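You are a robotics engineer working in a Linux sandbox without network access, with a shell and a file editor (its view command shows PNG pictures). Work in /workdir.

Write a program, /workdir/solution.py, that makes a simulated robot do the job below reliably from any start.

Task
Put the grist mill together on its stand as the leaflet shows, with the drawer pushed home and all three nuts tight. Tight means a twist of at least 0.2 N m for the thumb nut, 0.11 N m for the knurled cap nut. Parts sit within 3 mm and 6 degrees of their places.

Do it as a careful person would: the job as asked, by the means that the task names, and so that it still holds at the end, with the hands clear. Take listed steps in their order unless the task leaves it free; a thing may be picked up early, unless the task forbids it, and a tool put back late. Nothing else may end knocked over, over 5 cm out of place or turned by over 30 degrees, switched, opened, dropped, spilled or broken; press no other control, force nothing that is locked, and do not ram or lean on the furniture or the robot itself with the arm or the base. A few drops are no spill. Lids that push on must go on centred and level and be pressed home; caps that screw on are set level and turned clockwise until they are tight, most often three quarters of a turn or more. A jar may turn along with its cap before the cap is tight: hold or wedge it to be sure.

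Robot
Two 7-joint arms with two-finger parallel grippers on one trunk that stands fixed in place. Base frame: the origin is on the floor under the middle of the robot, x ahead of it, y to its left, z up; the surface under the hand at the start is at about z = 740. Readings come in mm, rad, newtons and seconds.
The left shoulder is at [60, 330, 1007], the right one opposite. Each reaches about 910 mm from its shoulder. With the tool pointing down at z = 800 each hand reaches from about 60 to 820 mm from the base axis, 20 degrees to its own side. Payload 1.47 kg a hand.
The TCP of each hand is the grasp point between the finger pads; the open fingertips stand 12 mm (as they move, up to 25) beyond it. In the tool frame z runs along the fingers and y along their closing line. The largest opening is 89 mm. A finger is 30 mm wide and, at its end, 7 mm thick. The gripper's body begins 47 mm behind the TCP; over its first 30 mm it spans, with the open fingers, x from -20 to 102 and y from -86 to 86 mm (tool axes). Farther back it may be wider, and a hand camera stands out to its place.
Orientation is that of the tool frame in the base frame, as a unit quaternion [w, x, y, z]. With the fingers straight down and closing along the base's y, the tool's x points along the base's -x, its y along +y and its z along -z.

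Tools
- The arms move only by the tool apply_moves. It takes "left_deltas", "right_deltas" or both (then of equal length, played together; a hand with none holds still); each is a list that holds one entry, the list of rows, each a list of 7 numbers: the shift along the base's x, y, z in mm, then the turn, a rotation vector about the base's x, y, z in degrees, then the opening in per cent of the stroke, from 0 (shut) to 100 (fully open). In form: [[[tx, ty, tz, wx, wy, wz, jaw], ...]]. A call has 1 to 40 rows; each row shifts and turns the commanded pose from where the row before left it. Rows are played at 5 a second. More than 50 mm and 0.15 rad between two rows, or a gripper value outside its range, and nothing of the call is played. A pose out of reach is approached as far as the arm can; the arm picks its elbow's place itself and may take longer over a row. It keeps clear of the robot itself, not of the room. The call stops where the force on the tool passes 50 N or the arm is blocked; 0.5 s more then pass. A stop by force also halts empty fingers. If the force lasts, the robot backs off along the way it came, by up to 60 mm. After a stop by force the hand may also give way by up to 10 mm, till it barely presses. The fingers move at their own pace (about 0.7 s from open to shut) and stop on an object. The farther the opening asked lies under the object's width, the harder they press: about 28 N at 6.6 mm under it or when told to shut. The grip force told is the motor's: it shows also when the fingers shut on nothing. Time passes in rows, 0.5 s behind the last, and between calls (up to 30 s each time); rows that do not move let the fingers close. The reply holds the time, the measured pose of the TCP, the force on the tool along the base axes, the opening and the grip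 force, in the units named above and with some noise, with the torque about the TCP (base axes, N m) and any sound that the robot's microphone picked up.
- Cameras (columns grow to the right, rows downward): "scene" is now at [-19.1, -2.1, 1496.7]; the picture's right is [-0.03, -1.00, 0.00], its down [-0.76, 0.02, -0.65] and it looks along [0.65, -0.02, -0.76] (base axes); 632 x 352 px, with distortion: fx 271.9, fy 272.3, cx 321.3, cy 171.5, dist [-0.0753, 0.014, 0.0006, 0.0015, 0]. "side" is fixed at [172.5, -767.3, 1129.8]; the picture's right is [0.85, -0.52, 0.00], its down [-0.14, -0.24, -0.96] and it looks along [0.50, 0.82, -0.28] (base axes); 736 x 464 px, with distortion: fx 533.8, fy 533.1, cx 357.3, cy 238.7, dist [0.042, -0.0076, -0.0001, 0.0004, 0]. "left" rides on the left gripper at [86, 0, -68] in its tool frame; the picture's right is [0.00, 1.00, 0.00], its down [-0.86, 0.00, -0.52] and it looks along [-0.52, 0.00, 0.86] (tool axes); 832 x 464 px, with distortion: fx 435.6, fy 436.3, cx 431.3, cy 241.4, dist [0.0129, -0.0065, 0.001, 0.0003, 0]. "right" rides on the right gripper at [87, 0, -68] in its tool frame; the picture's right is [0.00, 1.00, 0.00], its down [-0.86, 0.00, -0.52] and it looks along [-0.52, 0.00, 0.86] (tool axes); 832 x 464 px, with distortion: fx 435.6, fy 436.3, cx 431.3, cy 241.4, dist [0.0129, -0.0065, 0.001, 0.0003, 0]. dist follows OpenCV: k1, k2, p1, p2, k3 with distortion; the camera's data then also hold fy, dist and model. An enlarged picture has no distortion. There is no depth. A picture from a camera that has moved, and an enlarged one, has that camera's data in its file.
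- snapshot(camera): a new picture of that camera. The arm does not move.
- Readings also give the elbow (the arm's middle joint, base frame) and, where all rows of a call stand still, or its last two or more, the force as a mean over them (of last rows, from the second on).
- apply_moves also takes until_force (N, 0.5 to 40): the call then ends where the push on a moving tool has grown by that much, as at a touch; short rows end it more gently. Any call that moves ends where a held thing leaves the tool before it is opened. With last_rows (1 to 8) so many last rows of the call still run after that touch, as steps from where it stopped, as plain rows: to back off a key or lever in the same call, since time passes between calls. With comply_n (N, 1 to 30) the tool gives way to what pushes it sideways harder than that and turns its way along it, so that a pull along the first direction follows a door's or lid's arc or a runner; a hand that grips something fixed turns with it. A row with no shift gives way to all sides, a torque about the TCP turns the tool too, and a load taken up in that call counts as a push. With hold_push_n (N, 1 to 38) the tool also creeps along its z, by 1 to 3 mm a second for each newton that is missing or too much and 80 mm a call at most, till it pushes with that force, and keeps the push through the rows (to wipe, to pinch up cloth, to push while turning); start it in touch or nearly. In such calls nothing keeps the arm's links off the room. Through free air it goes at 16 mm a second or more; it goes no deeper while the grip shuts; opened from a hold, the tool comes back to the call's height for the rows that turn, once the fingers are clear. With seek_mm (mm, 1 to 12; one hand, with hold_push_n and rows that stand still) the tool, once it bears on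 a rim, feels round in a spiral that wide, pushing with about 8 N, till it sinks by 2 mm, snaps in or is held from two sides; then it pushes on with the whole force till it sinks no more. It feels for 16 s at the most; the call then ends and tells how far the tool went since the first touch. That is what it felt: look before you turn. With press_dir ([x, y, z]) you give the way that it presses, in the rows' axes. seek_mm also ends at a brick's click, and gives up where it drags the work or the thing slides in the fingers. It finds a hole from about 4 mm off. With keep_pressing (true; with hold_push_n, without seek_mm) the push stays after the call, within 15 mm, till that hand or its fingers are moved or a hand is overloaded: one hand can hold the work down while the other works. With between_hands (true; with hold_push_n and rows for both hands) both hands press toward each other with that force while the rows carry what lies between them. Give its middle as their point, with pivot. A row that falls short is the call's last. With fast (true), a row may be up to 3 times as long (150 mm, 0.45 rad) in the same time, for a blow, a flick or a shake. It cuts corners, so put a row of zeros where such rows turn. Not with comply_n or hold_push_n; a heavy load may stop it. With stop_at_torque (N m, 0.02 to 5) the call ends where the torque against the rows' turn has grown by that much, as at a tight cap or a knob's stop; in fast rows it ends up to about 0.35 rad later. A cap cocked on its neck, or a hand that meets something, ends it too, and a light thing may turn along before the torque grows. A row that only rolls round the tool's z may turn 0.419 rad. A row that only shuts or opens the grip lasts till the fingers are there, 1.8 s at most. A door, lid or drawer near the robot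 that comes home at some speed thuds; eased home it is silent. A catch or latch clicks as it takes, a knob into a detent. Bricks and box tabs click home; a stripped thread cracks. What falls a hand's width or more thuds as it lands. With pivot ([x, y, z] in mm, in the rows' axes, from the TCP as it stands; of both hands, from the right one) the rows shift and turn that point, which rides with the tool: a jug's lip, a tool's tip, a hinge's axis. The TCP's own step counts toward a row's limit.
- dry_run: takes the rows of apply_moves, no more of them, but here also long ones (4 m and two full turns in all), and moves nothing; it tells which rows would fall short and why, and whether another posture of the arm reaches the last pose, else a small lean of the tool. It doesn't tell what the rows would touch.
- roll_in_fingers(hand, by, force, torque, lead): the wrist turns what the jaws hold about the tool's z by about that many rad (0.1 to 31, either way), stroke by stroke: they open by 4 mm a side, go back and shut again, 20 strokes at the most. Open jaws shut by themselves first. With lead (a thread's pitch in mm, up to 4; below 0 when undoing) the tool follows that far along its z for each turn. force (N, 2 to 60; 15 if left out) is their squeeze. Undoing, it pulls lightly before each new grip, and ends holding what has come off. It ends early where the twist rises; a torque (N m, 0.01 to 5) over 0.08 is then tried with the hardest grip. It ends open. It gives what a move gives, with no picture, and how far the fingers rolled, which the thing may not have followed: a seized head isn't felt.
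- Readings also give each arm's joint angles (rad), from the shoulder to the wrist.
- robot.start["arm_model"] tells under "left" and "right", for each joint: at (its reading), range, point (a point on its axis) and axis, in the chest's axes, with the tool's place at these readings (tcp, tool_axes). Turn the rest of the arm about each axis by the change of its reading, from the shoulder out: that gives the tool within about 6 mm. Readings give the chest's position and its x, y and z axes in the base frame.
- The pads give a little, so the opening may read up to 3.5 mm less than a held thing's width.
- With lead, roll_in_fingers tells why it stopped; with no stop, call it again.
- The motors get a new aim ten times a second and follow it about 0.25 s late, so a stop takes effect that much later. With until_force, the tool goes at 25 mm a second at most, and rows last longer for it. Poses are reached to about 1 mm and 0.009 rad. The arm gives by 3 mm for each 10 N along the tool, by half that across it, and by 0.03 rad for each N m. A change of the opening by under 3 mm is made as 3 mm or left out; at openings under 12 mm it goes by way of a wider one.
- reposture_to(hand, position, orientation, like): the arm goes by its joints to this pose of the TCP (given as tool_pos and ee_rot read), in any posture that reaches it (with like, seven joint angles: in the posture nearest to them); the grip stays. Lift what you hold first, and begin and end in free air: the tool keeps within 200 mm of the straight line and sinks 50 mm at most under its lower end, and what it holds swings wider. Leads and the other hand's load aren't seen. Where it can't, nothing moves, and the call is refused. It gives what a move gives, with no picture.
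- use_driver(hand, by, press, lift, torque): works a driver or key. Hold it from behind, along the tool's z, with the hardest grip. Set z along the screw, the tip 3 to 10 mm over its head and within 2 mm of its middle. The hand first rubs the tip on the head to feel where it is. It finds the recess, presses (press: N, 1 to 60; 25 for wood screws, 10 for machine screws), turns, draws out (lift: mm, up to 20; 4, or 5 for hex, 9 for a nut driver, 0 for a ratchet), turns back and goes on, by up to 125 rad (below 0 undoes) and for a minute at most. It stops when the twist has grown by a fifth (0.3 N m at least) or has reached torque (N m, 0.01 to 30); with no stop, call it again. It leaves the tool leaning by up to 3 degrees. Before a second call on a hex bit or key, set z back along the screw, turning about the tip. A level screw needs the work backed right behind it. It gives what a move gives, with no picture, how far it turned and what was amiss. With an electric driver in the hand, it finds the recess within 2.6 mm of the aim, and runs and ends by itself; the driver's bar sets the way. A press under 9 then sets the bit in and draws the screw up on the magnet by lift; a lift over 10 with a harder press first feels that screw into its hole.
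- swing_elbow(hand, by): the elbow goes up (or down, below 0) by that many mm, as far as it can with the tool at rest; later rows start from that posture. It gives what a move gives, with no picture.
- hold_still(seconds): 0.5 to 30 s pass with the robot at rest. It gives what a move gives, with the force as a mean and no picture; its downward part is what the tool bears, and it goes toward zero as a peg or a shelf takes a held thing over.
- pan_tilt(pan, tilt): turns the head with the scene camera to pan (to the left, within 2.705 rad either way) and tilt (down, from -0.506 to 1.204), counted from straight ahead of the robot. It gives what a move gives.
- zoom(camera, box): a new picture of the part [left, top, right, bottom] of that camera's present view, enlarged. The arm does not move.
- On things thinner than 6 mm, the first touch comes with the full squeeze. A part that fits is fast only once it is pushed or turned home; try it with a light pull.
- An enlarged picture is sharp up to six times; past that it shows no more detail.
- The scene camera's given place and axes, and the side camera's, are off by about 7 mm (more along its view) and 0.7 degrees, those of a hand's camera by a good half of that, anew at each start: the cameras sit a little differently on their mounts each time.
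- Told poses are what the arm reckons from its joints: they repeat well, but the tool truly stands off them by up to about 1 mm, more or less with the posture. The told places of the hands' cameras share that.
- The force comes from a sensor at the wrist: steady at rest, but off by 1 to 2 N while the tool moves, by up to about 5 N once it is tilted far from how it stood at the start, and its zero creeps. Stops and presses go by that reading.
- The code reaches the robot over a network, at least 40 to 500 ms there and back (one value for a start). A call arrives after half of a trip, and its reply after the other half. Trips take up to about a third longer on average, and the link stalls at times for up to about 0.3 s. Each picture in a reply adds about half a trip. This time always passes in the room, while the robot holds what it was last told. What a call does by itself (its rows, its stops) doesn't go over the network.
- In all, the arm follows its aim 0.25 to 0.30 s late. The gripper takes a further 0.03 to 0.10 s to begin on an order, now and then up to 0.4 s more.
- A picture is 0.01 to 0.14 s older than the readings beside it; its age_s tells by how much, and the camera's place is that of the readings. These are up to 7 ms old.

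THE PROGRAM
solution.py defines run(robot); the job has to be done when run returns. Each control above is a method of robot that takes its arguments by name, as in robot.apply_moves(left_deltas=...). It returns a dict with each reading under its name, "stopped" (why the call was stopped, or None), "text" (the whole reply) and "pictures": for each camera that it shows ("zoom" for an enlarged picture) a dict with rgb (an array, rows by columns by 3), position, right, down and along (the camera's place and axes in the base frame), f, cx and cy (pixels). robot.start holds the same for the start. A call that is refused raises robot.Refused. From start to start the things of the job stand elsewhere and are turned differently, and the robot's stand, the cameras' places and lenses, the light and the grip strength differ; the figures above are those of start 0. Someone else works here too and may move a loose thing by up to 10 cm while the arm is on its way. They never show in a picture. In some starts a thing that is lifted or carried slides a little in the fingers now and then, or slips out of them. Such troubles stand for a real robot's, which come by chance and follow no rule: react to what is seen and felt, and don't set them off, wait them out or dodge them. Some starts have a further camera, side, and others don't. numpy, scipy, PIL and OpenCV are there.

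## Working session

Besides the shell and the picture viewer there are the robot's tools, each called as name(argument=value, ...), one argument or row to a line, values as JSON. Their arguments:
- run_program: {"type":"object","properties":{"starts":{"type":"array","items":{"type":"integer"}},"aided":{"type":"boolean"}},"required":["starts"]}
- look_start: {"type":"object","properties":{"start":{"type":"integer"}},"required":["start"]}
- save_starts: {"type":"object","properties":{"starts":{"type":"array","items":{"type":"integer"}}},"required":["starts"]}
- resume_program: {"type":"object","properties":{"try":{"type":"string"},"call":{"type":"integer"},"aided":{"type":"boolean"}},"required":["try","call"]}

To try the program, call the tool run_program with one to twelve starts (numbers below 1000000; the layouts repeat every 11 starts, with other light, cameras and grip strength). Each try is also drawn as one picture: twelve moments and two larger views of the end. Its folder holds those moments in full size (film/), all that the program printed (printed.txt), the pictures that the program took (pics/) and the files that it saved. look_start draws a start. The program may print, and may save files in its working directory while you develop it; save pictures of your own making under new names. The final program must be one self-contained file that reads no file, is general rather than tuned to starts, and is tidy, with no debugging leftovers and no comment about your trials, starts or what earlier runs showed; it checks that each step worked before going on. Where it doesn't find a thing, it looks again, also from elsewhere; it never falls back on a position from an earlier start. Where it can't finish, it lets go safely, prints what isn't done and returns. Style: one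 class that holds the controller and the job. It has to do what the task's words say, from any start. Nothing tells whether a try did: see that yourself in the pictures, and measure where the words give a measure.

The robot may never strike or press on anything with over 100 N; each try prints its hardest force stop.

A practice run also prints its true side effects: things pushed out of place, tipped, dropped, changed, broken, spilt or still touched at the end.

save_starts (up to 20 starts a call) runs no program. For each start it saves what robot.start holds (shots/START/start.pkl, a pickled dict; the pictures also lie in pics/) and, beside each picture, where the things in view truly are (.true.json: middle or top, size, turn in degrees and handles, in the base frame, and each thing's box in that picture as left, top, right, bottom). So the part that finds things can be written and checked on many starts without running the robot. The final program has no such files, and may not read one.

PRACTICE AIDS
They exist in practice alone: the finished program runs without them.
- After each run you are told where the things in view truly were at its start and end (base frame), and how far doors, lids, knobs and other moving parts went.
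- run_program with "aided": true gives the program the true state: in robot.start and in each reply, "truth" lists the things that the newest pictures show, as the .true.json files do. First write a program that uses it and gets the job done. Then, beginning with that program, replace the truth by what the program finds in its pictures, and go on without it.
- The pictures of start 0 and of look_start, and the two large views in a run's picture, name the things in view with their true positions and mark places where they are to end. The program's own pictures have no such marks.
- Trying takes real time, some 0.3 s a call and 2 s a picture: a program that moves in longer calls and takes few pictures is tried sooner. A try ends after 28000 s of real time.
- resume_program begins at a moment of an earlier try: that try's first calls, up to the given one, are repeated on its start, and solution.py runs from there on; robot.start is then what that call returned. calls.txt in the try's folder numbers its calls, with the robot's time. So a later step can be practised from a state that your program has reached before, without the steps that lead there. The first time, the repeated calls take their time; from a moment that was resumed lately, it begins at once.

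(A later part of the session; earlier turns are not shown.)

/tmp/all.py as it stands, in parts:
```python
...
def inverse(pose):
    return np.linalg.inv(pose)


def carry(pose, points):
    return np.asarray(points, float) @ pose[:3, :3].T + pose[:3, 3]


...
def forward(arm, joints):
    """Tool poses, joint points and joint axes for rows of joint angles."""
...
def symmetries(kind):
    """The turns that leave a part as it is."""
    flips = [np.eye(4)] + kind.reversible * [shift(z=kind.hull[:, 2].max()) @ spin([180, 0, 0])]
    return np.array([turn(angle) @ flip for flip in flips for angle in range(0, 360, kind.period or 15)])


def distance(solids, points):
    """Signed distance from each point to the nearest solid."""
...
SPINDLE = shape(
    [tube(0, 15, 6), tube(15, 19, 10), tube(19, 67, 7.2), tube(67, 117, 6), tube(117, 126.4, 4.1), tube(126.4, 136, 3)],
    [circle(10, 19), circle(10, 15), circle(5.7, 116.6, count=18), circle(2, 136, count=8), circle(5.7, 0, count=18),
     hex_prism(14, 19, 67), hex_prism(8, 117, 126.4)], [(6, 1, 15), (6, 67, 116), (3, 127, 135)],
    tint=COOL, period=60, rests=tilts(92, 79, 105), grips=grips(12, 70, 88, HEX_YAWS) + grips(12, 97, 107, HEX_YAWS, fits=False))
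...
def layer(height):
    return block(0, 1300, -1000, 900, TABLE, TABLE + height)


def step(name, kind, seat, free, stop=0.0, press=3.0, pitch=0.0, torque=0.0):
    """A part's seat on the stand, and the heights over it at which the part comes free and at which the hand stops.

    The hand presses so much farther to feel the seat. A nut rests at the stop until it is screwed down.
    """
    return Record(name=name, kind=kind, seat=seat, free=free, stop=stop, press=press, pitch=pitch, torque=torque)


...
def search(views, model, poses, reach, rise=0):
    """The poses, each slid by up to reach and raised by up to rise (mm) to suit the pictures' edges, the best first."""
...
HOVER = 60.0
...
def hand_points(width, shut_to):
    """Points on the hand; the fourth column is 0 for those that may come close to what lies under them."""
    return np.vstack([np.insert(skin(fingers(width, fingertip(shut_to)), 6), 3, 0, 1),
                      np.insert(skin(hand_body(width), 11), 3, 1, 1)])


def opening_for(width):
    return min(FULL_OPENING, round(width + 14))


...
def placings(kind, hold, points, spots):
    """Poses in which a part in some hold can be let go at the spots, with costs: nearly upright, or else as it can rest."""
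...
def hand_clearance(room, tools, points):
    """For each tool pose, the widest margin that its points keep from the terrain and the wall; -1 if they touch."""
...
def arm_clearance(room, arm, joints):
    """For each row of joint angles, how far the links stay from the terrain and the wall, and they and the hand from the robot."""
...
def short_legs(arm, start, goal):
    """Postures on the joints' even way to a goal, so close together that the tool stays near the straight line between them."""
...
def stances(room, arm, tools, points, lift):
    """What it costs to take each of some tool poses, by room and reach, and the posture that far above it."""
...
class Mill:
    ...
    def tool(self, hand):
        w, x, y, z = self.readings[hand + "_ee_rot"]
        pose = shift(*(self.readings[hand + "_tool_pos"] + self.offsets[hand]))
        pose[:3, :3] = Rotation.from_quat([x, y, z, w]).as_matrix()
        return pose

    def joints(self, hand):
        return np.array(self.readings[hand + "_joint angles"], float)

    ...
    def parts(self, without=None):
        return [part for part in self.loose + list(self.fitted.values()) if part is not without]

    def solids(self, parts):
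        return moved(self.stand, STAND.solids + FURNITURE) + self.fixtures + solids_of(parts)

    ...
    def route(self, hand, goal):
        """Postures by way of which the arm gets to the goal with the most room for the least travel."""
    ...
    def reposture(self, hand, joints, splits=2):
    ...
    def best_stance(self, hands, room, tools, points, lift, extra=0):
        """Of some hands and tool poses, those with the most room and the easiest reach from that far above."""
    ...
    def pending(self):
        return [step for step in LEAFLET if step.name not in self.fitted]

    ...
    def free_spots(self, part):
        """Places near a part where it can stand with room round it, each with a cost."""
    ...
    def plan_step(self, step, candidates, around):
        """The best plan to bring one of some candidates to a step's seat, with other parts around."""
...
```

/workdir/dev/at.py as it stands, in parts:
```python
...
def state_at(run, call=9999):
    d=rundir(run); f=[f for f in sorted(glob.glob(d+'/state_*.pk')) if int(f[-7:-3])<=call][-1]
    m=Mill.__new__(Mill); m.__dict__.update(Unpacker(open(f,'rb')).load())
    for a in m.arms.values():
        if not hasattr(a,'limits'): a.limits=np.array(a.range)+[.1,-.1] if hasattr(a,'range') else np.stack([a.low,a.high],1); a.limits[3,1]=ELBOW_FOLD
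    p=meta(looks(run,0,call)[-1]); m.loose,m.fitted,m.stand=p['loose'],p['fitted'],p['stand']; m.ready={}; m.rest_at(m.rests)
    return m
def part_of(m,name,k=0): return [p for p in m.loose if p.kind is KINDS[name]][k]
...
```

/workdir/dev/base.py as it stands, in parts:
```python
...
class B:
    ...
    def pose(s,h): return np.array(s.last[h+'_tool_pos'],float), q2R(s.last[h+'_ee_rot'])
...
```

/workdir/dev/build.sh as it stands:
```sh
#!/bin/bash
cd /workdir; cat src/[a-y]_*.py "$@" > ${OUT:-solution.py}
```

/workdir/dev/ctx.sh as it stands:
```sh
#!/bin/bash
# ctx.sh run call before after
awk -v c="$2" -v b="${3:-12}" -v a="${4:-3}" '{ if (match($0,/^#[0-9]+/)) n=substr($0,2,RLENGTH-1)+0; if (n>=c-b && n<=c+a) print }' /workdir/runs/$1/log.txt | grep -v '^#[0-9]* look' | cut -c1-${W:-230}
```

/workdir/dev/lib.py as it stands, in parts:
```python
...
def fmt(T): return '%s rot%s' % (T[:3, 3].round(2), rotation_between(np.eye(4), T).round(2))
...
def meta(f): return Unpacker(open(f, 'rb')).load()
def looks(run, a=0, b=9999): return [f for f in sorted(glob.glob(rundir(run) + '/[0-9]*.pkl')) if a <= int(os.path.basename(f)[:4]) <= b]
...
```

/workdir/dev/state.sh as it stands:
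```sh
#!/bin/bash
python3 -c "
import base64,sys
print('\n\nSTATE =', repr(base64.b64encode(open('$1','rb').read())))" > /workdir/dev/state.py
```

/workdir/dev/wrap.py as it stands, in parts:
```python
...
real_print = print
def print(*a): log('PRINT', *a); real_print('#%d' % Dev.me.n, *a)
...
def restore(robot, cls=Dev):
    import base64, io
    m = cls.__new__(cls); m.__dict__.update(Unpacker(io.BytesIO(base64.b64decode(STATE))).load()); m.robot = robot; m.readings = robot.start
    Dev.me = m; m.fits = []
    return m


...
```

```bash
cd /workdir && export OMP_NUM_THREADS=1 OPENBLAS_NUM_THREADS=1 && W=250 dev/ctx.sh 038_start87 450 5 22 | grep -v "^    pin\|TRUTH" | cut -c1-250; python3 - <<'E'
import sys; sys.path.insert(0,'dev')
from at import *
m=state_at('038_87',449); p=meta(looks('038_87',449,449)[0]); load_=p['held']
arm=m.arms['right']; a=np.array([0.34,0.37,-0.08,1.98,-0.23,0.81,2.21]); b=np.array([0.41,0.7,-0.14,1.3,-0.23,1.76,-0.49])
print('in hand',fmt(load_.in_hand))
room=m.room(m.parts(),[layer(30)])
for s in (0,.5,.8,.9,1,1.05,1.1):
    j=a+(b-a)*s; T,P,A=forward(arm,j); T=T[0]
    hp=carry(T,hand_points(12,12)[:,:3]); sp=carry(T@load_.in_hand,SPINDLE.hull); S=m.solids(m.parts())
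    print(s,fmt(T),'hand',distance(S,hp).min().round(1),'spindle',distance(S,sp).min().round(1),'arm',arm_clearance(room,arm,j[None]).round(1),'wrist',P[0,5].round(),'elbow',P[0,3].round())
E
```

```text
#445 t761 repos r  -> [ 551.8 -246.6  894.7] w11.6 F[1.5, -2.2, -1.3] j7 -0.49 [ 0.41  0.7  -0.14  1.3  -0.23  1.76]stopped (right hand): the force on the tool passed its limit at 81 N (the readings are from after the stop); the commanded pose is now
PRINT fit the spindle: stopped (right hand): the force on the tool passed its limit at 81 N (the readings are from after the stop); the commanded pose is now the measured one
#446 t763 apply l[0. 0. 0. 0. 0. 0.]  -> [ 299.9  359.8 1099.7] w88.4 F[0.1, 0.1, 0.0] j7 -0.18 
#447 t764 apply r[ 0.  0. 20.  0.  0.  0.] until_f=15 -> [ 551.7 -246.7  914.2] w11.6 F[-0.1, -2.6, -0.6] j7 -0.51 
    fit spindle 0.71 d [ 0.  -0.1 -0.1] r[-0.1 -0.1  0.1]
    fit spindle 0.71 d [ 0.  -0.1 -0.1] r[-0.1 -0.1  0.1]
    fit spindle 0.71 d [-0.2 -0.4 -0.4] r[-0.2 -0.   0.1]
#450 t767 repos r  -> [ 478.2 -258.7 1064.5] w11.6 F[-1.2, -0.7, -0.1] j7 -0.54 [ 0.46  0.35 -0.13  1.36 -0.29  2.05]
#451 t769 repos r  -> [ 353.9 -284.4  893.2] w11.6 F[-1.2, -1.2, 0.7] j7 -0.21 [ 0.39  0.41 -0.02  1.93 -0.25  1.87]
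#452 t772 apply r[  0.   0. -63.  -0.   0.  -0.] until_f=5 -> [ 354.  -284.9  833.3] w11.6 F[-1.6, -1.5, 2.3] j7 -0.18 stopped in row 4 (right hand): TOUCH
#453 t773 apply r[0. 0. 0. 0. 0. 0.]  -> [ 354.  -284.8  833.3] w11.6 F[-1.5, -1.5, 2.0] j7 -0.18 
#454 t774 apply r[0. 0. 0. 0. 0. 0.]  -> [ 354.  -284.8  833.3] w15.2 F[-1.4, -1.3, 2.2] j7 -0.18 
#455 t775 apply r[0. 0. 5. 0. 0. 0.] until_f=8 -> [ 353.7 -284.8  838.1] w15.2 F[-1.9, -1.2, 2.2] j7 -0.18 
#456 t776 apply r[0. 0. 0. 0. 0. 0.]  -> [ 354.  -284.7  838.4] w19.2 F[-1.2, -1.2, 2.0] j7 -0.18 
#457 t777 apply r[0. 0. 8. 0. 0. 0.] until_f=8 -> [ 354.  -284.9  846.2] w19.2 F[-1.4, -1.1, 2.2] j7 -0.19 
#458 t778 apply r[0. 0. 0. 0. 0. 0.]  -> [ 354.1 -284.9  846.2] w26.0 F[-1.4, -1.2, 2.0] j7 -0.19 
#459 t781 apply r[ 0.  0. 47.  0.  0.  0.] until_f=8 -> [ 353.5 -284.4  893.4] w26.0 F[-1.5, -1.2, 1.9] j7 -0.21 
#460 t783 repos r  -> [ 358.9 -411.4 1050.9] w26.0 F[1.6, 0.3, -1.6] j7 -0.64 [-0.6  -0.74 -0.02  2.52  0.52  1.28]
#463 t786 repos r  -> [ 356.3 -299.7 1023.4] w26.0 F[0.4, 0.1, -0.7] j7 0.11 [ 0.12 -0.64 -0.01  2.45 -0.01  1.32]
#464 t788 repos r  -> [ 358.9 -171.9 1051. ] w26.0 F[-0.3, -0.5, -0.4] j7 0.84 [ 0.81 -0.54  0.02  2.38 -0.52  1.34]
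#467 t791 repos r  -> [ 396.8 -132.8  953.9] w26.0 F[-1.2, -0.9, 0.1] j7 0.87 [ 0.78 -0.01  0.07  2.15 -0.55  1.4 ]
== examine (array([ 342.84, -292.17,  740.  ]),) 42s cpu; stand [628.3 -80.1 798. ] r[-0.  0. -0.]; missing []; spindle [ 355.1 -284.1  750.6] r[107.1  24.8 -94.6] 0.00
#470 t823 apply l[0. 0. 0. 0. 0. 0.]  -> [ 299.8  359.8 1099.7] w88.4 F[0.5, 0.4, -0.2] j7 -0.17 
#471 t825 repos r  -> [ 300.  -359.7 1100.1] w26.0 F[0.7, 0.3, -1.1] j7 -0.18 [-0.17 -1.12 -0.    2.55  0.06  1.37]
#472 t827 repos l  -> [ 434.8  287.3 1064. ] w88.4 F[0.3, 0.5, -0.2] j7 0.72 [-0.07 -0.64  0.31  2.44 -0.22  0.99]
in hand [84.34  0.12 35.6 ] rot[ 38.29 -92.05 -33.3 ]
0 [ 577.46 -224.57  831.44] rot[ 109.63 -135.92   15.49] hand 24.9 spindle 17.9 arm [147.4] wrist [ 497. -209. 1076.] elbow [ 207. -282. 1261.]
0.5 [ 574.84 -242.16  852.5 ] rot[152.5  -37.95  -9.93] hand 22.7 spindle 45.8 arm [145.1] wrist [ 559. -181. 1103.] elbow [ 243. -264. 1233.]
0.8 [ 563.89 -247.68  875.41] rot[153.05  21.76 -34.72] hand 18.8 spindle 38.8 arm [145.5] wrist [ 587. -162. 1118.] elbow [ 262. -253. 1212.]
0.9 [ 558.82 -248.36  884.59] rot[149.71  41.26 -43.51] hand 24.7 spindle 47.0 arm [146.] wrist [ 596. -156. 1123.] elbow [ 267. -249. 1205.]
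1 [ 553.08 -248.4   894.48] rot[144.68  60.55 -52.28] hand 0.7 spindle 53.7 arm [146.6] wrist [ 603. -149. 1128.] elbow [ 273. -246. 1198.]
1.05 [ 549.97 -248.17  899.67] rot[141.54  70.12 -56.59] hand -1.3 spindle 50.6 arm [147.] wrist [ 606. -146. 1130.] elbow [ 275. -244. 1194.]
1.1 [ 546.7  -247.77  905.02] rot[137.97  79.63 -60.83] hand -1.4 spindle 52.7 arm [147.4] wrist [ 609. -142. 1132.] elbow [ 278. -242. 1190.]
```

```bash
cd /workdir && export OMP_NUM_THREADS=1 OPENBLAS_NUM_THREADS=1 && grep -n "^#44[45]" runs/038_start87/log.txt | cut -c1-100; python3 - <<'E'
import sys; sys.path.insert(0,'dev')
from at import *
m=state_at('038_87',437); part=part_of(m,'spindle'); step=m.pending()[0]
around=[p for p in m.parts() if p is not part]
spots=list(itertools.islice((s for s in m.free_spots(part) if m.plan_step(step,[s],around).cost<np.inf),6))
print([ (s.pose[:2,3].round(),round(s.cost,1)) for s in spots])
p=meta(looks('038_87',449,449)[0]); load_=p['held']; m.loose.remove(part); m.held={'right':load_,'left':None}
arm=m.arms['right']; a=np.array([0.34,0.37,-0.08,1.98,-0.23,0.81,2.21])
m.readings={'right_joint angles':a,'right_gripper_width':11.6}
room=m.room(m.parts()); points=hand_points(opening_for(12),12); hold=inverse(load_.in_hand)
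costs,goals=map(np.array,zip(*placings(load_.kind,hold,points,spots)))
st=m.best_stance(['right'],room,goals@hold,points,HOVER,costs); print(st.cost,fmt(st.tool),st.joints)
R=m.route('right',st.joints); print(np.array(R))
room=m.room(m.parts(),[layer(30)]); pts=hand_points(12,12)
way=[a]+R
for x,y in zip(way,way[1:]):
    path=np.linspace(x,y,41); T=forward(arm,path)[0]; S=m.solids(m.parts())
    print(hand_clearance(room,T,pts)); print(np.array([distance(S,carry(t,pts[:,:3])).min() for t in T]).round().astype(int))
E
```

```text
423:#444 t757 apply r[ 0.  0. 60.  0.  0.  0.] until_f=12 -> [ 577.1 -228.3  830.9] w11.6 F[-0.1, 0.
425:#445 t761 repos r  -> [ 551.8 -246.6  894.7] w11.6 F[1.5, -2.2, -1.3] j7 -0.49 [ 0.41  0.7  -0.1
[(array([ 360., -280.]), np.float64(3.8)), (array([ 540., -440.]), np.float64(5.1)), (array([ 500., -240.]), np.float64(5.2)), (array([500., 280.]), np.float64(6.0)), (array([380., 280.]), np.float64(6.2)), (array([540., 180.]), np.float64(8.1))]
0.0 [ 353.38 -283.95  833.27] rot[136.99  37.51 -82.82] [ 0.34  0.42 -0.01  1.91 -0.19  1.89 -0.17]
[[ 0.34  0.34 -0.02  1.86 -0.2   2.   -0.19]
 [ 0.34  0.42 -0.01  1.91 -0.19  1.89 -0.17]]
[24 24 24 16 24 24 24 24 24 24 24 24 24 24 24 24 24 24 24 24 24 24 24 24 24 24 24 24 24 24 24 24 24 24 24 24 24 24 24 24 24]
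[ 25  31  30  29  29  31  34  38  42  47  52  57  62  66  69  72  74  75  75  76  76  78  80  83  86  90  94  99 104 110 116 119 118 118 118 121 124 127 128 129 130]
[24 24 24 24 24 24 24 24 24 24 24 24 24 24 24 24 24 24 24 24 24 24 24 24 24 24 24 24 24 24 24 24 24 24 24 24 24 24 24 24 24]
[130 128 127 126 125 124 123 122 120 119 118 117 116 115 114 113 112 110 109 108 107 106 105 104 103 102 101 100  99  98  97  96  95  94  93  92  91  90  89  88  87]
```

```bash
cd /workdir && export OMP_NUM_THREADS=1 OPENBLAS_NUM_THREADS=1 && python3 - <<'E'
import sys; sys.path.insert(0,'dev')
from at import *
m=state_at('038_87',437); part=part_of(m,'spindle'); step=m.pending()[0]
plan=m.plan_step(step,m.loose,m.parts()); print(plan.cost,plan.lean,plan.joints,plan.put,fmt(plan.goal@plan.hold))
p=meta(looks('038_87',449,449)[0]); load_=p['held']; m.loose.remove(part); m.held={'right':load_,'left':None}
arm=m.arms['right']; a=np.array([0.34,0.37,-0.08,1.98,-0.23,0.81,2.21])
m.readings={'right_joint angles':a,'right_gripper_width':11.6}
R=m.route('right',plan.put); print(np.array(R))
room=m.room(m.parts(),[layer(30)]); pts=hand_points(12,12)
way=[a]+R
for x,y in zip(way,way[1:]):
    print('legs',np.array(short_legs(arm,x,y)))
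    path=np.linspace(x,y,41); T=forward(arm,path)[0]; S=m.solids(m.parts())
    print(hand_clearance(room,T,pts)); print(np.array([distance(S,carry(t,pts[:,:3])).min() for t in T]).round().astype(int))
    print(path[::5])
E
```

```text
1.2333333333333334 -10 [ 0.3   0.37 -0.05  1.98 -0.25  0.81  2.22] [ 0.87  0.34 -0.14  2.16 -1.95  1.09 -0.57] [605.59 -74.   886.85] rot[ 12.8   97.01 -11.2 ]
[[ 0.93  0.01 -0.12  2.48 -1.89  1.17 -0.62]
 [ 0.87  0.34 -0.14  2.16 -1.95  1.09 -0.57]]
legs [[ 0.93  0.01 -0.12  2.48 -1.89  1.17 -0.62]]
[24 16 16 16 24 24 24 24 24 24 24 24 24 24 24 24 24 24 24 24 24 24 24 24 24 24 24 24 24 24 24 24 24 24 24 24 24 24 24 24 24]
[25 24 19 21 29 34 37 39 42 42 42 43 48 54 49 40 33 29 29 35 42 49 57 66 76 84 80 76 73 70 68 66 65 66 68 70 75 80 86 92 98]
[[ 0.34  0.37 -0.08  1.98 -0.23  0.81  2.21]
 [ 0.41  0.32 -0.09  2.04 -0.44  0.85  1.86]
 [ 0.49  0.28 -0.09  2.1  -0.65  0.9   1.5 ]
 [ 0.56  0.23 -0.1   2.17 -0.85  0.94  1.15]
 [ 0.64  0.19 -0.1   2.23 -1.06  0.99  0.79]
 [ 0.71  0.14 -0.11  2.29 -1.27  1.03  0.44]
 [ 0.78  0.1  -0.11  2.35 -1.48  1.08  0.08]
 [ 0.86  0.05 -0.12  2.41 -1.69  1.12 -0.27]
 [ 0.93  0.01 -0.12  2.48 -1.89  1.17 -0.62]]
legs [[ 0.87  0.34 -0.14  2.16 -1.95  1.09 -0.57]]
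[24 24 24 24 24 24 24 24 24 24 24 24 24 24 24 24 24 24 24 24 24 24 24 24 24 24 24 24 24 24 24 24 24 24 24 24 24 24 24 24 24]
[98 97 95 93 91 90 88 86 84 82 81 79 77 76 74 73 71 69 68 67 65 64 62 61 60 59 58 57 56 55 54 54 53 52 52 52 49 47 45 42 40]
[[ 0.93  0.01 -0.12  2.48 -1.89  1.17 -0.62]
 [ 0.92  0.05 -0.12  2.44 -1.9   1.16 -0.62]
 [ 0.92  0.09 -0.13  2.4  -1.91  1.15 -0.61]
 [ 0.91  0.13 -0.13  2.36 -1.92  1.14 -0.6 ]
 [ 0.9   0.17 -0.13  2.32 -1.92  1.13 -0.6 ]
 [ 0.89  0.22 -0.13  2.28 -1.93  1.12 -0.59]
 [ 0.88  0.26 -0.14  2.24 -1.94  1.11 -0.59]
 [ 0.87  0.3  -0.14  2.2  -1.94  1.1  -0.58]
 [ 0.87  0.34 -0.14  2.16 -1.95  1.09 -0.57]]
```

```bash
cd /workdir && export OMP_NUM_THREADS=1 OPENBLAS_NUM_THREADS=1 && python3 - <<'E'
import sys; sys.path.insert(0,'dev')
from at import *
m=state_at('038_87',437); part=part_of(m,'spindle'); step=m.pending()[0]
plan=m.plan_step(step,m.loose,m.parts())
p=meta(looks('038_87',449,449)[0]); load_=p['held']; m.loose.remove(part); m.held={'right':load_,'left':None}
arm=m.arms['right']; a=np.array([0.34,0.37,-0.08,1.98,-0.23,0.81,2.21]); stop=np.array([0.41,0.7,-0.14,1.3,-0.23,1.76,-0.49])
m.readings={'right_joint angles':a,'right_gripper_width':11.6}
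room=m.room(m.parts()); points=hand_points(opening_for(12),12)
goals=plan.goal@symmetries(SPINDLE)
c,J=stances(room,arm,goals@plan.hold,points,step.free+15)
for ci,j,g in zip(c,J,goals):
    print(round(ci,2),j,fmt(g@plan.hold))
    if np.isfinite(ci):
        R=m.route('right',j); x=a
        for y in R:
            for z in short_legs(arm,x,y): print('     ',z,forward(arm,z)[0][0][:3,3].round(), ((z-a)/(stop-a+1e-9)).round(1))
            x=y
E
grep -c . runs/038_start87/log.txt; grep -h "repos.*stopped" runs/0*/log.txt | cut -c1-200 | tail
```

```text
0.0 [ 0.87  0.34 -0.14  2.16 -1.95  1.09 -0.57] [605.59 -74.   886.85] rot[ 12.8   97.01 -11.2 ]
      [ 0.93  0.01 -0.12  2.48 -1.89  1.17 -0.62] [ 524. -112.  982.] [ 8.50e+00 -1.10e+00  7.00e-01 -7.00e-01 -1.66e+09  4.00e-01  1.00e+00]
      [ 0.87  0.34 -0.14  2.16 -1.95  1.09 -0.57] [606. -74. 942.] [ 7.50e+00 -1.00e-01  1.00e+00 -3.00e-01 -1.72e+09  3.00e-01  1.00e+00]
inf [0. 0. 0. 0. 0. 0. 0.] [611.66 -96.71 886.85] rot[-38.1   92.04  33.34]
inf [0. 0. 0. 0. 0. 0. 0.] [ 634.36 -102.8   886.85] rot[-86.48  66.4   75.67]
inf [0. 0. 0. 0. 0. 0. 0.] [650.99 -86.19 886.85] rot[-127.4    16.81  111.48]
inf [0. 0. 0. 0. 0. 0. 0.] [644.92 -63.49 886.85] rot[108.37  44.86 -94.83]
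inf [0. 0. 0. 0. 0. 0. 0.] [622.22 -57.4  886.85] rot[ 62.89  81.92 -55.03]
1098
#331 t531 repos l  -> [ 606.8  144.8 1018.9] w0.0 F[-0.2, 0.2, -0.2] j7 -2.02 [-0.09  0.63  0.2   1.18  0.63  1.7 ]stopped (left hand): the held thing left the tool; the commanded pose is now the meas
#170 t308 repos l  -> [460.4 182.8 862.5] w0.0 F[-0.4, -0.1, -0.5] j7 0.16 [0.26 0.01 0.09 2.36 0.   0.78]stopped (left hand): the held thing left the tool; the commanded pose is now the measured one
#278 t567 repos r  -> [523.8  34.7 940.4] w0.0 F[-0.2, 0.3, 0.5] j7 0.35 [0.67 0.42 0.   1.56 0.   1.16]stopped (right hand): the held thing left the tool; the commanded pose is now the measured one
#509 t968 repos l  -> [392.4 -74.  864. ] w0.0 F[-0.3, 0.5, 0.4] j7 -1.26 [0.69 0.15 0.17 2.31 0.67 0.37]stopped (left hand): the held thing left the tool; the commanded pose is now the measured one
#123 t262 repos r  -> [ 744.6 -170.8  867.3] w0.0 F[0.3, -0.2, 0.4] j7 -0.55 [0.2  0.74 0.01 1.33 0.13 0.85]stopped (right hand): the held thing left the tool; the commanded pose is now the measured o
#932 t2174 repos r  -> [ 660.5 -123.9  951.8] w0.0 F[-0.4, 1.8, 0.0] j7 1.65 [ 0.33  0.59 -0.01  1.26  0.    1.28]stopped (right hand): the held thing left the tool; the commanded pose is now the meas
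#679 t1511 repos r  -> [ 503.6 -240.3  917.6] w0.0 F[0.4, 1.8, 0.6] j7 -0.52 [ 0.07 -0.1   0.1   2.35  0.12  0.74]stopped (right hand): the held thing left the tool; the commanded pose is now the meas
#101 t198 repos l  -> [378.1  -0.  835.8] w0.0 F[-0.4, -0.5, 0.0] j7 -2.23 [ 0.78  0.15  0.02  2.27 -0.01  0.72]stopped (left hand): the held thing left the tool; the commanded pose is now the measure
#304 t633 repos l  -> [548.3 155.7 848.6] w0.0 F[-0.9, -0.7, -0.6] j7 0.56 [0.34 0.31 0.   2.   0.01 0.83]stopped (left hand): the held thing left the tool; the commanded pose is now the measured one
#445 t761 repos r  -> [ 551.8 -246.6  894.7] w11.6 F[1.5, -2.2, -1.3] j7 -0.49 [ 0.41  0.7  -0.14  1.3  -0.23  1.76]stopped (right hand): the force on the tool passed its limit at 81 N (the readings a
```

```bash
cd /workdir && grep -h "TEXT" runs/03[68]*/log.txt | sed 's/[0-9.-]\+/N/g' | cut -c1-170 | sort | uniq -c | sort -rn | head -12; grep -n "^44[2-7] " runs/038_start87/calls.txt; ls runs/038_start87/state*; cat src/a_geo.py | sed -n 95,200p
```

```text
     87      TEXT ['fingers rolled: N', 'strokes: N']
     18      TEXT ['the left tool went since the first touch: [N, N, N]']
     17      TEXT ['the right tool went since the first touch: [N, N, N]']
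      6      TEXT ['heard: thud']
      1      TEXT ['heard: thud, thud']
442:442 753.9 s hold_still
443:443 754.0 s snapshot
444:444 757.2 s apply_moves
445:445 761.3 s reposture_to
446:446 762.9 s apply_moves
447:447 764.4 s apply_moves
runs/038_start87/state_0000.pk
runs/038_start87/state_0004.pk
runs/038_start87/state_0050.pk
runs/038_start87/state_0087.pk
runs/038_start87/state_0221.pk
runs/038_start87/state_0294.pk
runs/038_start87/state_0369.pk
runs/038_start87/state_0601.pk
    return Rotation.from_matrix(b[:3, :3] @ a[:3, :3].T).as_rotvec(degrees=True)


def rolled_as(pose, other):
    """The pose, rolled about its own z to lie nearest to the other."""
    return pose @ turn(yaw_of(inverse(pose) @ other))


def hand_down(yaw=0.0, lean=0.0):
    """Fingers down, the camera looking along yaw; a positive lean lowers the camera."""
    return turn(yaw) @ spin([0, 180 - lean, 0])


# ---------------------------------------------------------------- arm kinematics

WRIST_REACH = 722
ELBOW_FOLD = 2.7


def wrist_of(tools):
    return tools[:, :3, 3] - 247 * tools[:, :3, 2]


def arm_from(model, start):
    chest = np.array(start["chest axes"], float).T
    origin = np.array(start["chest position"], float)
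    points, axes = np.array(model["point"]) @ chest.T + origin, np.array(model["axis"]) @ chest.T
    axes /= np.linalg.norm(axes, axis=1)[:, None]
    tool = shift(*(chest @ model["tcp"] + origin))
    tool[:3, :3] = Rotation.from_matrix(chest @ np.array(model["tool_axes"]).T).as_matrix()
    twists = np.zeros((7, 4, 4))
    twists[:, :3, :3], twists[:, :3, 3] = np.cross(np.eye(3), axes[:, None]), np.cross(points, axes)
    limits = np.array(model["range"]) + [0.1, -0.1]
    limits[3, 1] = ELBOW_FOLD
    return Record(at=np.array(model["at"]), limits=limits, tool=tool, points=points, axes=axes, twists=twists)


def forward(arm, joints):
    """Tool poses, joint points and joint axes for rows of joint angles."""
    angles = (np.atleast_2d(joints) - arm.at)[..., None, None]
    frames = np.eye(4) + np.sin(angles) * arm.twists + (1 - np.cos(angles)) * (arm.twists @ arm.twists)
    for k in range(1, 7):
        frames[:, k] = frames[:, k - 1] @ frames[:, k]
    points, axes = (np.einsum("njab,jb->nja", frames[..., :3, :3], vectors) for vectors in (arm.points, arm.axes))
    return frames[:, 6] @ arm.tool, points + frames[..., :3, 3], axes


def solve(arm, poses, seeds, rounds=25):
    """Joint angles near the seeds for each pose, and whether they reach it. The wrist roll is left unbounded."""
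    joints, reached = np.array(seeds, float), np.zeros(len(poses), bool)
    active = np.flatnonzero(np.linalg.norm(wrist_of(poses) - arm.points[0], axis=1) < WRIST_REACH)
    for _ in range(rounds):
        if not len(active):
            break
        goals, (tools, points, axes) = poses[active], forward(arm, joints[active])
        twist = Rotation.from_matrix(goals[:, :3, :3] @ tools[:, :3, :3].transpose(0, 2, 1)).as_rotvec()
        error = np.hstack([(goals[:, :3, 3] - tools[:, :3, 3]) / 300, twist])
        reached[active] = np.abs(error).max(1) < 1e-3
        jacobian = np.concatenate([np.cross(axes, tools[:, None, :3, 3] - points) / 300, axes], 2)
        gram = jacobian.transpose(0, 2, 1) @ jacobian + 1e-3 * np.eye(6)
        step = (jacobian @ np.linalg.solve(gram, error[..., None]))[..., 0]
        joints[active] += step * np.minimum(1, 0.4 / (np.abs(step).max(1, keepdims=True) + 1e-9))
        joints[:, :6] = np.clip(joints[:, :6], *arm.limits[:6].T)
        active = active[~reached[active]]
    return joints, reached


def postures(arm, poses, swivel=0.0):
    """Elbow-up joint angles for each pose, and whether they reach it."""
    poses = np.asarray(poses).reshape(-1, 4, 4)
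    wrists = wrist_of(poses) - arm.points[0]
    rest = forward(arm, [0, 0, 0, 2, 0, 1.2, 0])[1][0, 4] - arm.points[0]
    bearing = np.arctan2(wrists[:, 1], wrists[:, 0]) - math.atan2(rest[1], rest[0])
    seeds = np.tile([0, 0.1, swivel, 2, 0, 1.0, 0], (len(poses), 1))
    seeds[:, 0] = np.radians(wrap(np.degrees(bearing))) * arm.axes[0, 2] - swivel * np.sign(arm.axes[0, 2] * arm.axes[2, 2])
    tools, _, axes = forward(arm, seeds)
    across = np.cross(tools[:, :3, 1], poses[:, :3, 1])
    seeds[:, 6] = np.arctan2((across * axes[:, 6]).sum(1), (tools[:, :3, 1] * poses[:, :3, 1]).sum(1))
    joints, reached = solve(arm, poses, seeds)
    joints[:, 6] = wrap(joints[:, 6], 2 * math.pi)
    return joints, reached
```

```bash
cd /workdir && export OMP_NUM_THREADS=1 OPENBLAS_NUM_THREADS=1 && python3 - <<'E'
# how long do repostures take, against the joints' change? detours would stand out
import glob,re,numpy as np
rows=[]
for d in sorted(glob.glob('runs/03[68]*')):
    T={int(l.split()[0]):float(l.split()[1]) for l in open(d+'/calls.txt')}
    last={}
    for l in open(d+'/log.txt'):
        k=re.match(r'#(\d+) t\d+ (\w+) ([lr])',l)
        if not k: continue
        n,h=int(k[1]),k[3]
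        j7=float(re.search(r'j7 (\S+)',l)[1])
        if k[2]=='repos':
            j=np.r_[np.array(re.search(r'j7 \S+ \[(.*?)\]',l)[1].split(),float),j7]
            if h in last and last[h][1]>=n-3: rows.append((d[5:],n,T[n]-T[n-1],np.abs(j-last[h][0]).max(),np.abs(j-last[h][0]),'stopped' in l))
            last[h]=(j,n)
        else: last.pop(h,None) if k[2]!='apply' or '[0. 0. 0. 0. 0. 0.]' not in l else None
x=np.array([r[3] for r in rows]); y=np.array([r[2] for r in rows]); print(len(rows))
for lo in np.arange(0,5,.4):
    s=(x>=lo)&(x<lo+.4)
    if s.any(): print('%.1f'%lo,s.sum(),np.percentile(y[s],[0,10,50,90,99,100]).round(1))
E
```

```text
2296
0.0 171 [0.9 1.  1.3 1.9 2.5 2.6]
0.4 737 [ 1.2  1.5  1.9  2.7 13.4 17.6]
0.8 867 [ 1.7  1.9  2.3  3.3 18.1 32.9]
1.2 299 [ 2.1  2.3  2.9 15.1 26.6 32.5]
1.6 80 [ 2.7  2.8  3.4 15.8 32.8 32.9]
2.0 70 [ 3.   3.2  3.6  4.4 32.7 33.9]
2.4 22 [3.6 3.7 4.  4.2 4.9 4.9]
2.8 8 [4.  4.1 4.2 5.3 5.5 5.5]
3.2 6 [4.6 4.6 4.9 5.  5.1 5.1]
3.6 10 [5.  5.2 5.2 5.5 5.9 5.9]
4.0 2 [5.4 5.4 5.6 5.8 5.8 5.8]
4.4 7 [5.9 6.1 6.4 6.5 6.6 6.6]
4.8 16 [6.4 6.4 6.5 7.3 7.6 7.6]
```

```bash
cd /workdir && dev/state.sh runs/038_start87/state_0369.pk && cat > /tmp/x.py <<'E'


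def run(robot):
    m = restore(robot); h = 'right'; arm = m.arms[h]
    real_print('at', m.joints(h), fmt(m.tool(h)))
    via = np.array([0.93, 0.01, -0.12, 2.48, -1.89, 1.17, -0.62])
    try: m.reposture(h, via, 0)
    except Trouble as t: real_print(t)
    real_print('now', m.joints(h), fmt(m.tool(h)), m.readings['time_s'])
E
dev/build.sh dev/wrap.py dev/state.py /tmp/x.py
```

```text
(no output)
```

resume_program(
  try="038_start87",
  call=444,
  aided=true,
)

```text
start 87: the program ran to its end; ended at 761 s after 1 calls; force stops 1, the hardest at 64 N; side effects: mill spindle is still touched; picture: runs/039_start87/film.png
truly, at the start (base frame, mm): grits drawer middle [483.0, 345.0, 760.0], turned -147.0 degrees; sieve ring middle [673.0, 124.0, 745.0], turned 123.0 degrees; brass bush middle [866.0, -232.0, 748.0], turned 180.0 degrees; brass bush middle [542.0, -206.0, 748.0], turned -164.0 degrees; mill spindle middle [707.0, -374.0, 816.0], turned -83.0 degrees; cone burr middle [541.0, 59.0, 751.0], turned -110.0 degrees; feed worm middle [364.0, -153.0, 752.0], turned -102.0 degrees; burr housing middle [810.0, -103.0, 758.0], turned -164.0 degrees; ring burr middle [416.0, 135.0, 751.0], turned -49.0 degrees; enamel hopper middle [678.0, 245.0, 763.0], turned 96.0 degrees; spacer sleeve middle [692.0, -265.0, 790.0], turned -83.0 degrees; spacer sleeve middle [699.0, -314.0, 790.0], turned -83.0 degrees; bridge bar middle [645.0, -331.0, 760.0], turned -83.0 degrees; mill crank middle [714.0, -198.0, 759.0], turned -6.0 degrees; thumb nut middle [457.0, -121.0, 746.0], turned -92.0 degrees; thumb nut middle [472.0, -348.0, 746.0], turned -69.0 degrees
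truly, at the end (base frame, mm): grits drawer middle [615.0, -80.0, 766.0], turned -90.0 degrees; sieve ring middle [628.0, -81.0, 803.0], turned 142.0 degrees; brass bush middle [866.0, -232.0, 748.0], turned 180.0 degrees; brass bush middle [628.0, -81.0, 810.0], turned 159.0 degrees; mill spindle middle [545.0, -246.0, 858.0], turned -34.0 degrees; cone burr middle [541.0, 59.0, 751.0], turned -110.0 degrees; feed worm middle [364.0, -153.0, 752.0], turned -102.0 degrees; burr housing middle [361.0, -440.0, 758.0], turned 16.0 degrees; ring burr middle [416.0, 135.0, 751.0], turned -49.0 degrees; enamel hopper middle [678.0, 245.0, 763.0], turned 96.0 degrees; spacer sleeve middle [692.0, -265.0, 790.0], turned -83.0 degrees; spacer sleeve middle [699.0, -314.0, 790.0], turned -83.0 degrees; bridge bar middle [644.0, -331.0, 760.0], turned -83.0 degrees; mill crank middle [714.0, -198.0, 759.0], turned -6.0 degrees; thumb nut middle [359.0, -60.0, 746.0], turned -93.0 degrees; thumb nut middle [472.0, -348.0, 746.0], turned -69.0 degrees
at [ 0.35  0.37 -0.09  1.98 -0.22  0.81  2.21] [ 576.9 -228.4  830.8] r[ 109.1 -136.2   15.3]
stopped (right hand): the force on the tool passed its limit at 64 N (the readings are from after the stop); the commanded pose is now the measured one
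now [ 0.39  0.68 -0.12  1.34 -0.21  1.74 -0.47] [ 548.  -244.8  889.1] r[147.3  59.5 -51.8] 761.1
```

```bash
cd /workdir && cat > /tmp/x.py <<'E'


def run(robot):
    m = restore(robot); h = 'right'; arm = m.arms[h]
    a = m.joints(h); via = np.array([0.93, 0.01, -0.12, 2.48, -1.89, 1.17, -0.62])
    def go(s):
        j = a + (via - a) * s; t = m.readings['time_s']; d = np.abs(j - m.joints(h)).max()
        try: m.reposture(h, j, 0)
        except Trouble as e: real_print(e)
        real_print(s, 'off', m.joints(h) - j, 'd %.2f t %.1f' % (d, m.readings['time_s'] - t), m.tool(h)[:3, 3])
    for s in (.125, .25, .375, .5, .625, .75, .875, 1, .5, 0.05, .5, 1, .25, 1): go(s)
    real_print(m.readings['text'])
E
dev/build.sh dev/wrap.py dev/state.py /tmp/x.py
```

```text
(no output)
```

resume_program(
  try="038_start87",
  call=444,
  aided=true,
)

```text
start 87: the program ran to its end; ended at 787 s after 14 calls; force stops 0; side effects: mill spindle is still touched; picture: runs/040_start87/film.png
truly, at the start (base frame, mm): grits drawer middle [483.0, 345.0, 760.0], turned -147.0 degrees; sieve ring middle [673.0, 124.0, 745.0], turned 123.0 degrees; brass bush middle [866.0, -232.0, 748.0], turned 180.0 degrees; brass bush middle [542.0, -206.0, 748.0], turned -164.0 degrees; mill spindle middle [707.0, -374.0, 816.0], turned -83.0 degrees; cone burr middle [541.0, 59.0, 751.0], turned -110.0 degrees; feed worm middle [364.0, -153.0, 752.0], turned -102.0 degrees; burr housing middle [810.0, -103.0, 758.0], turned -164.0 degrees; ring burr middle [416.0, 135.0, 751.0], turned -49.0 degrees; enamel hopper middle [678.0, 245.0, 763.0], turned 96.0 degrees; spacer sleeve middle [692.0, -265.0, 790.0], turned -83.0 degrees; spacer sleeve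 middle [699.0, -314.0, 790.0], turned -83.0 degrees; bridge bar middle [645.0, -331.0, 760.0], turned -83.0 degrees; mill crank middle [714.0, -198.0, 759.0], turned -6.0 degrees; thumb nut middle [457.0, -121.0, 746.0], turned -92.0 degrees; thumb nut middle [472.0, -348.0, 746.0], turned -69.0 degrees
truly, at the end (base frame, mm): grits drawer middle [615.0, -80.0, 766.0], turned -90.0 degrees; brass bush middle [866.0, -232.0, 748.0], turned 180.0 degrees; mill spindle middle [547.0, -122.0, 959.0], turned 90.0 degrees; cone burr middle [541.0, 59.0, 751.0], turned -110.0 degrees; feed worm middle [364.0, -153.0, 752.0], turned -102.0 degrees; burr housing middle [361.0, -440.0, 758.0], turned 16.0 degrees; ring burr middle [416.0, 135.0, 751.0], turned -49.0 degrees; enamel hopper middle [678.0, 245.0, 763.0], turned 96.0 degrees; spacer sleeve middle [692.0, -265.0, 790.0], turned -83.0 degrees; spacer sleeve middle [699.0, -314.0, 790.0], turned -83.0 degrees; bridge bar middle [644.0, -331.0, 760.0], turned -83.0 degrees; mill crank middle [714.0, -198.0, 759.0], turned -6.0 degrees; thumb nut middle [359.0, -60.0, 746.0], turned -93.0 degrees; thumb nut middle [472.0, -348.0, 746.0], turned -69.0 degrees; knurled cap nut middle [824.0, -388.0, 747.0], turned 60.0 degrees; parts board middle [672.0, -328.0, 755.0], turned -83.0 degrees
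0.125 off [-0.03  0.    0.03 -0.01 -0.01  0.01  0.01] d 0.35 t 1.3 [ 555.6  -228.01  835.99]
0.25 off [-0.02 -0.    0.02  0.   -0.01  0.    0.01] d 0.36 t 1.2 [ 541.3  -228.21  845.09]
0.375 off [-0.05  0.    0.06 -0.01 -0.01  0.02  0.01] d 0.36 t 1.3 [ 534.   -227.41  860.29]
0.5 off [-0.01  0.    0.01 -0.   -0.    0.   -0.  ] d 0.36 t 1.2 [ 531.8  -220.81  879.09]
0.625 off [-0.05  0.    0.05 -0.   -0.    0.01  0.  ] d 0.35 t 1.2 [ 533.1  -208.01  901.49]
0.75 off [-0.08 -0.    0.09  0.   -0.01  0.   -0.  ] d 0.36 t 1.3 [ 534.2  -185.31  926.79]
0.875 off [-0.12  0.    0.12 -0.   -0.    0.01 -0.  ] d 0.35 t 1.2 [ 532.3  -154.71  953.99]
1 off [-0.17 -0.    0.16  0.   -0.01  0.    0.  ] d 0.35 t 1.3 [ 523.1  -115.71  979.99]
0.5 off [-0.03  0.    0.03 -0.   -0.01  0.01  0.01] d 1.41 t 2.7 [ 531.9  -221.41  879.29]
0.05 off [ 0.03  0.   -0.03  0.    0.01 -0.   -0.01] d 1.27 t 2.7 [ 567.3  -227.91  831.89]
0.5 off [-0.04  0.    0.04 -0.   -0.01  0.01  0.  ] d 1.26 t 2.6 [ 531.5  -221.01  879.29]
1 off [-0.22  0.    0.22  0.   -0.    0.01  0.  ] d 1.41 t 2.7 [ 523.4  -114.91  980.19]
0.25 off [ 0.  0. -0. -0.  0.  0. -0.] d 2.12 t 4.6 [ 541.4  -228.31  845.89]
1 off [-0.12  0.    0.12 -0.    0.    0.01 -0.  ] d 2.12 t 4.7 [ 523.3  -115.01  980.19]
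time_s: 787.2
left_tool_pos: [300.6, 359.8, 1099.7]
left_ee_rot: [-0.001, 0.985, 0.0, 0.174]
left_ft_force: [0.3, 0.3, -0.3]
left_moment: [-0.03, 0.04, 0.0]
left_gripper_width: 88.4
left_grip_force: 0.1
left_joint angles: [-0.169, -1.122, -0.003, 2.553, 0.056, 1.365, -0.175]
left_elbow: [-178.0, 289.1, 1181.0]
right_tool_pos: [523.4, -115.1, 980.1]
right_ee_rot: [0.653, 0.101, 0.745, -0.09]
right_ft_force: [0.2, -0.6, -1.6]
right_moment: [0.02, 0.02, 0.07]
right_gripper_width: 11.6
right_grip_force: 27.8
right_joint angles: [0.815, 0.012, -0.002, 2.478, -1.888, 1.176, -0.621]
right_elbow: [99.2, -289.1, 1299.1]
chest position: [0.1, -0.1, 1007.1]
chest axes: [[1.0, 0.0, 0.0], [0.0, 1.0, 0.0], [0.0, 0.0, 1.0]]
head pan, tilt: [0.037, 0.92]
```

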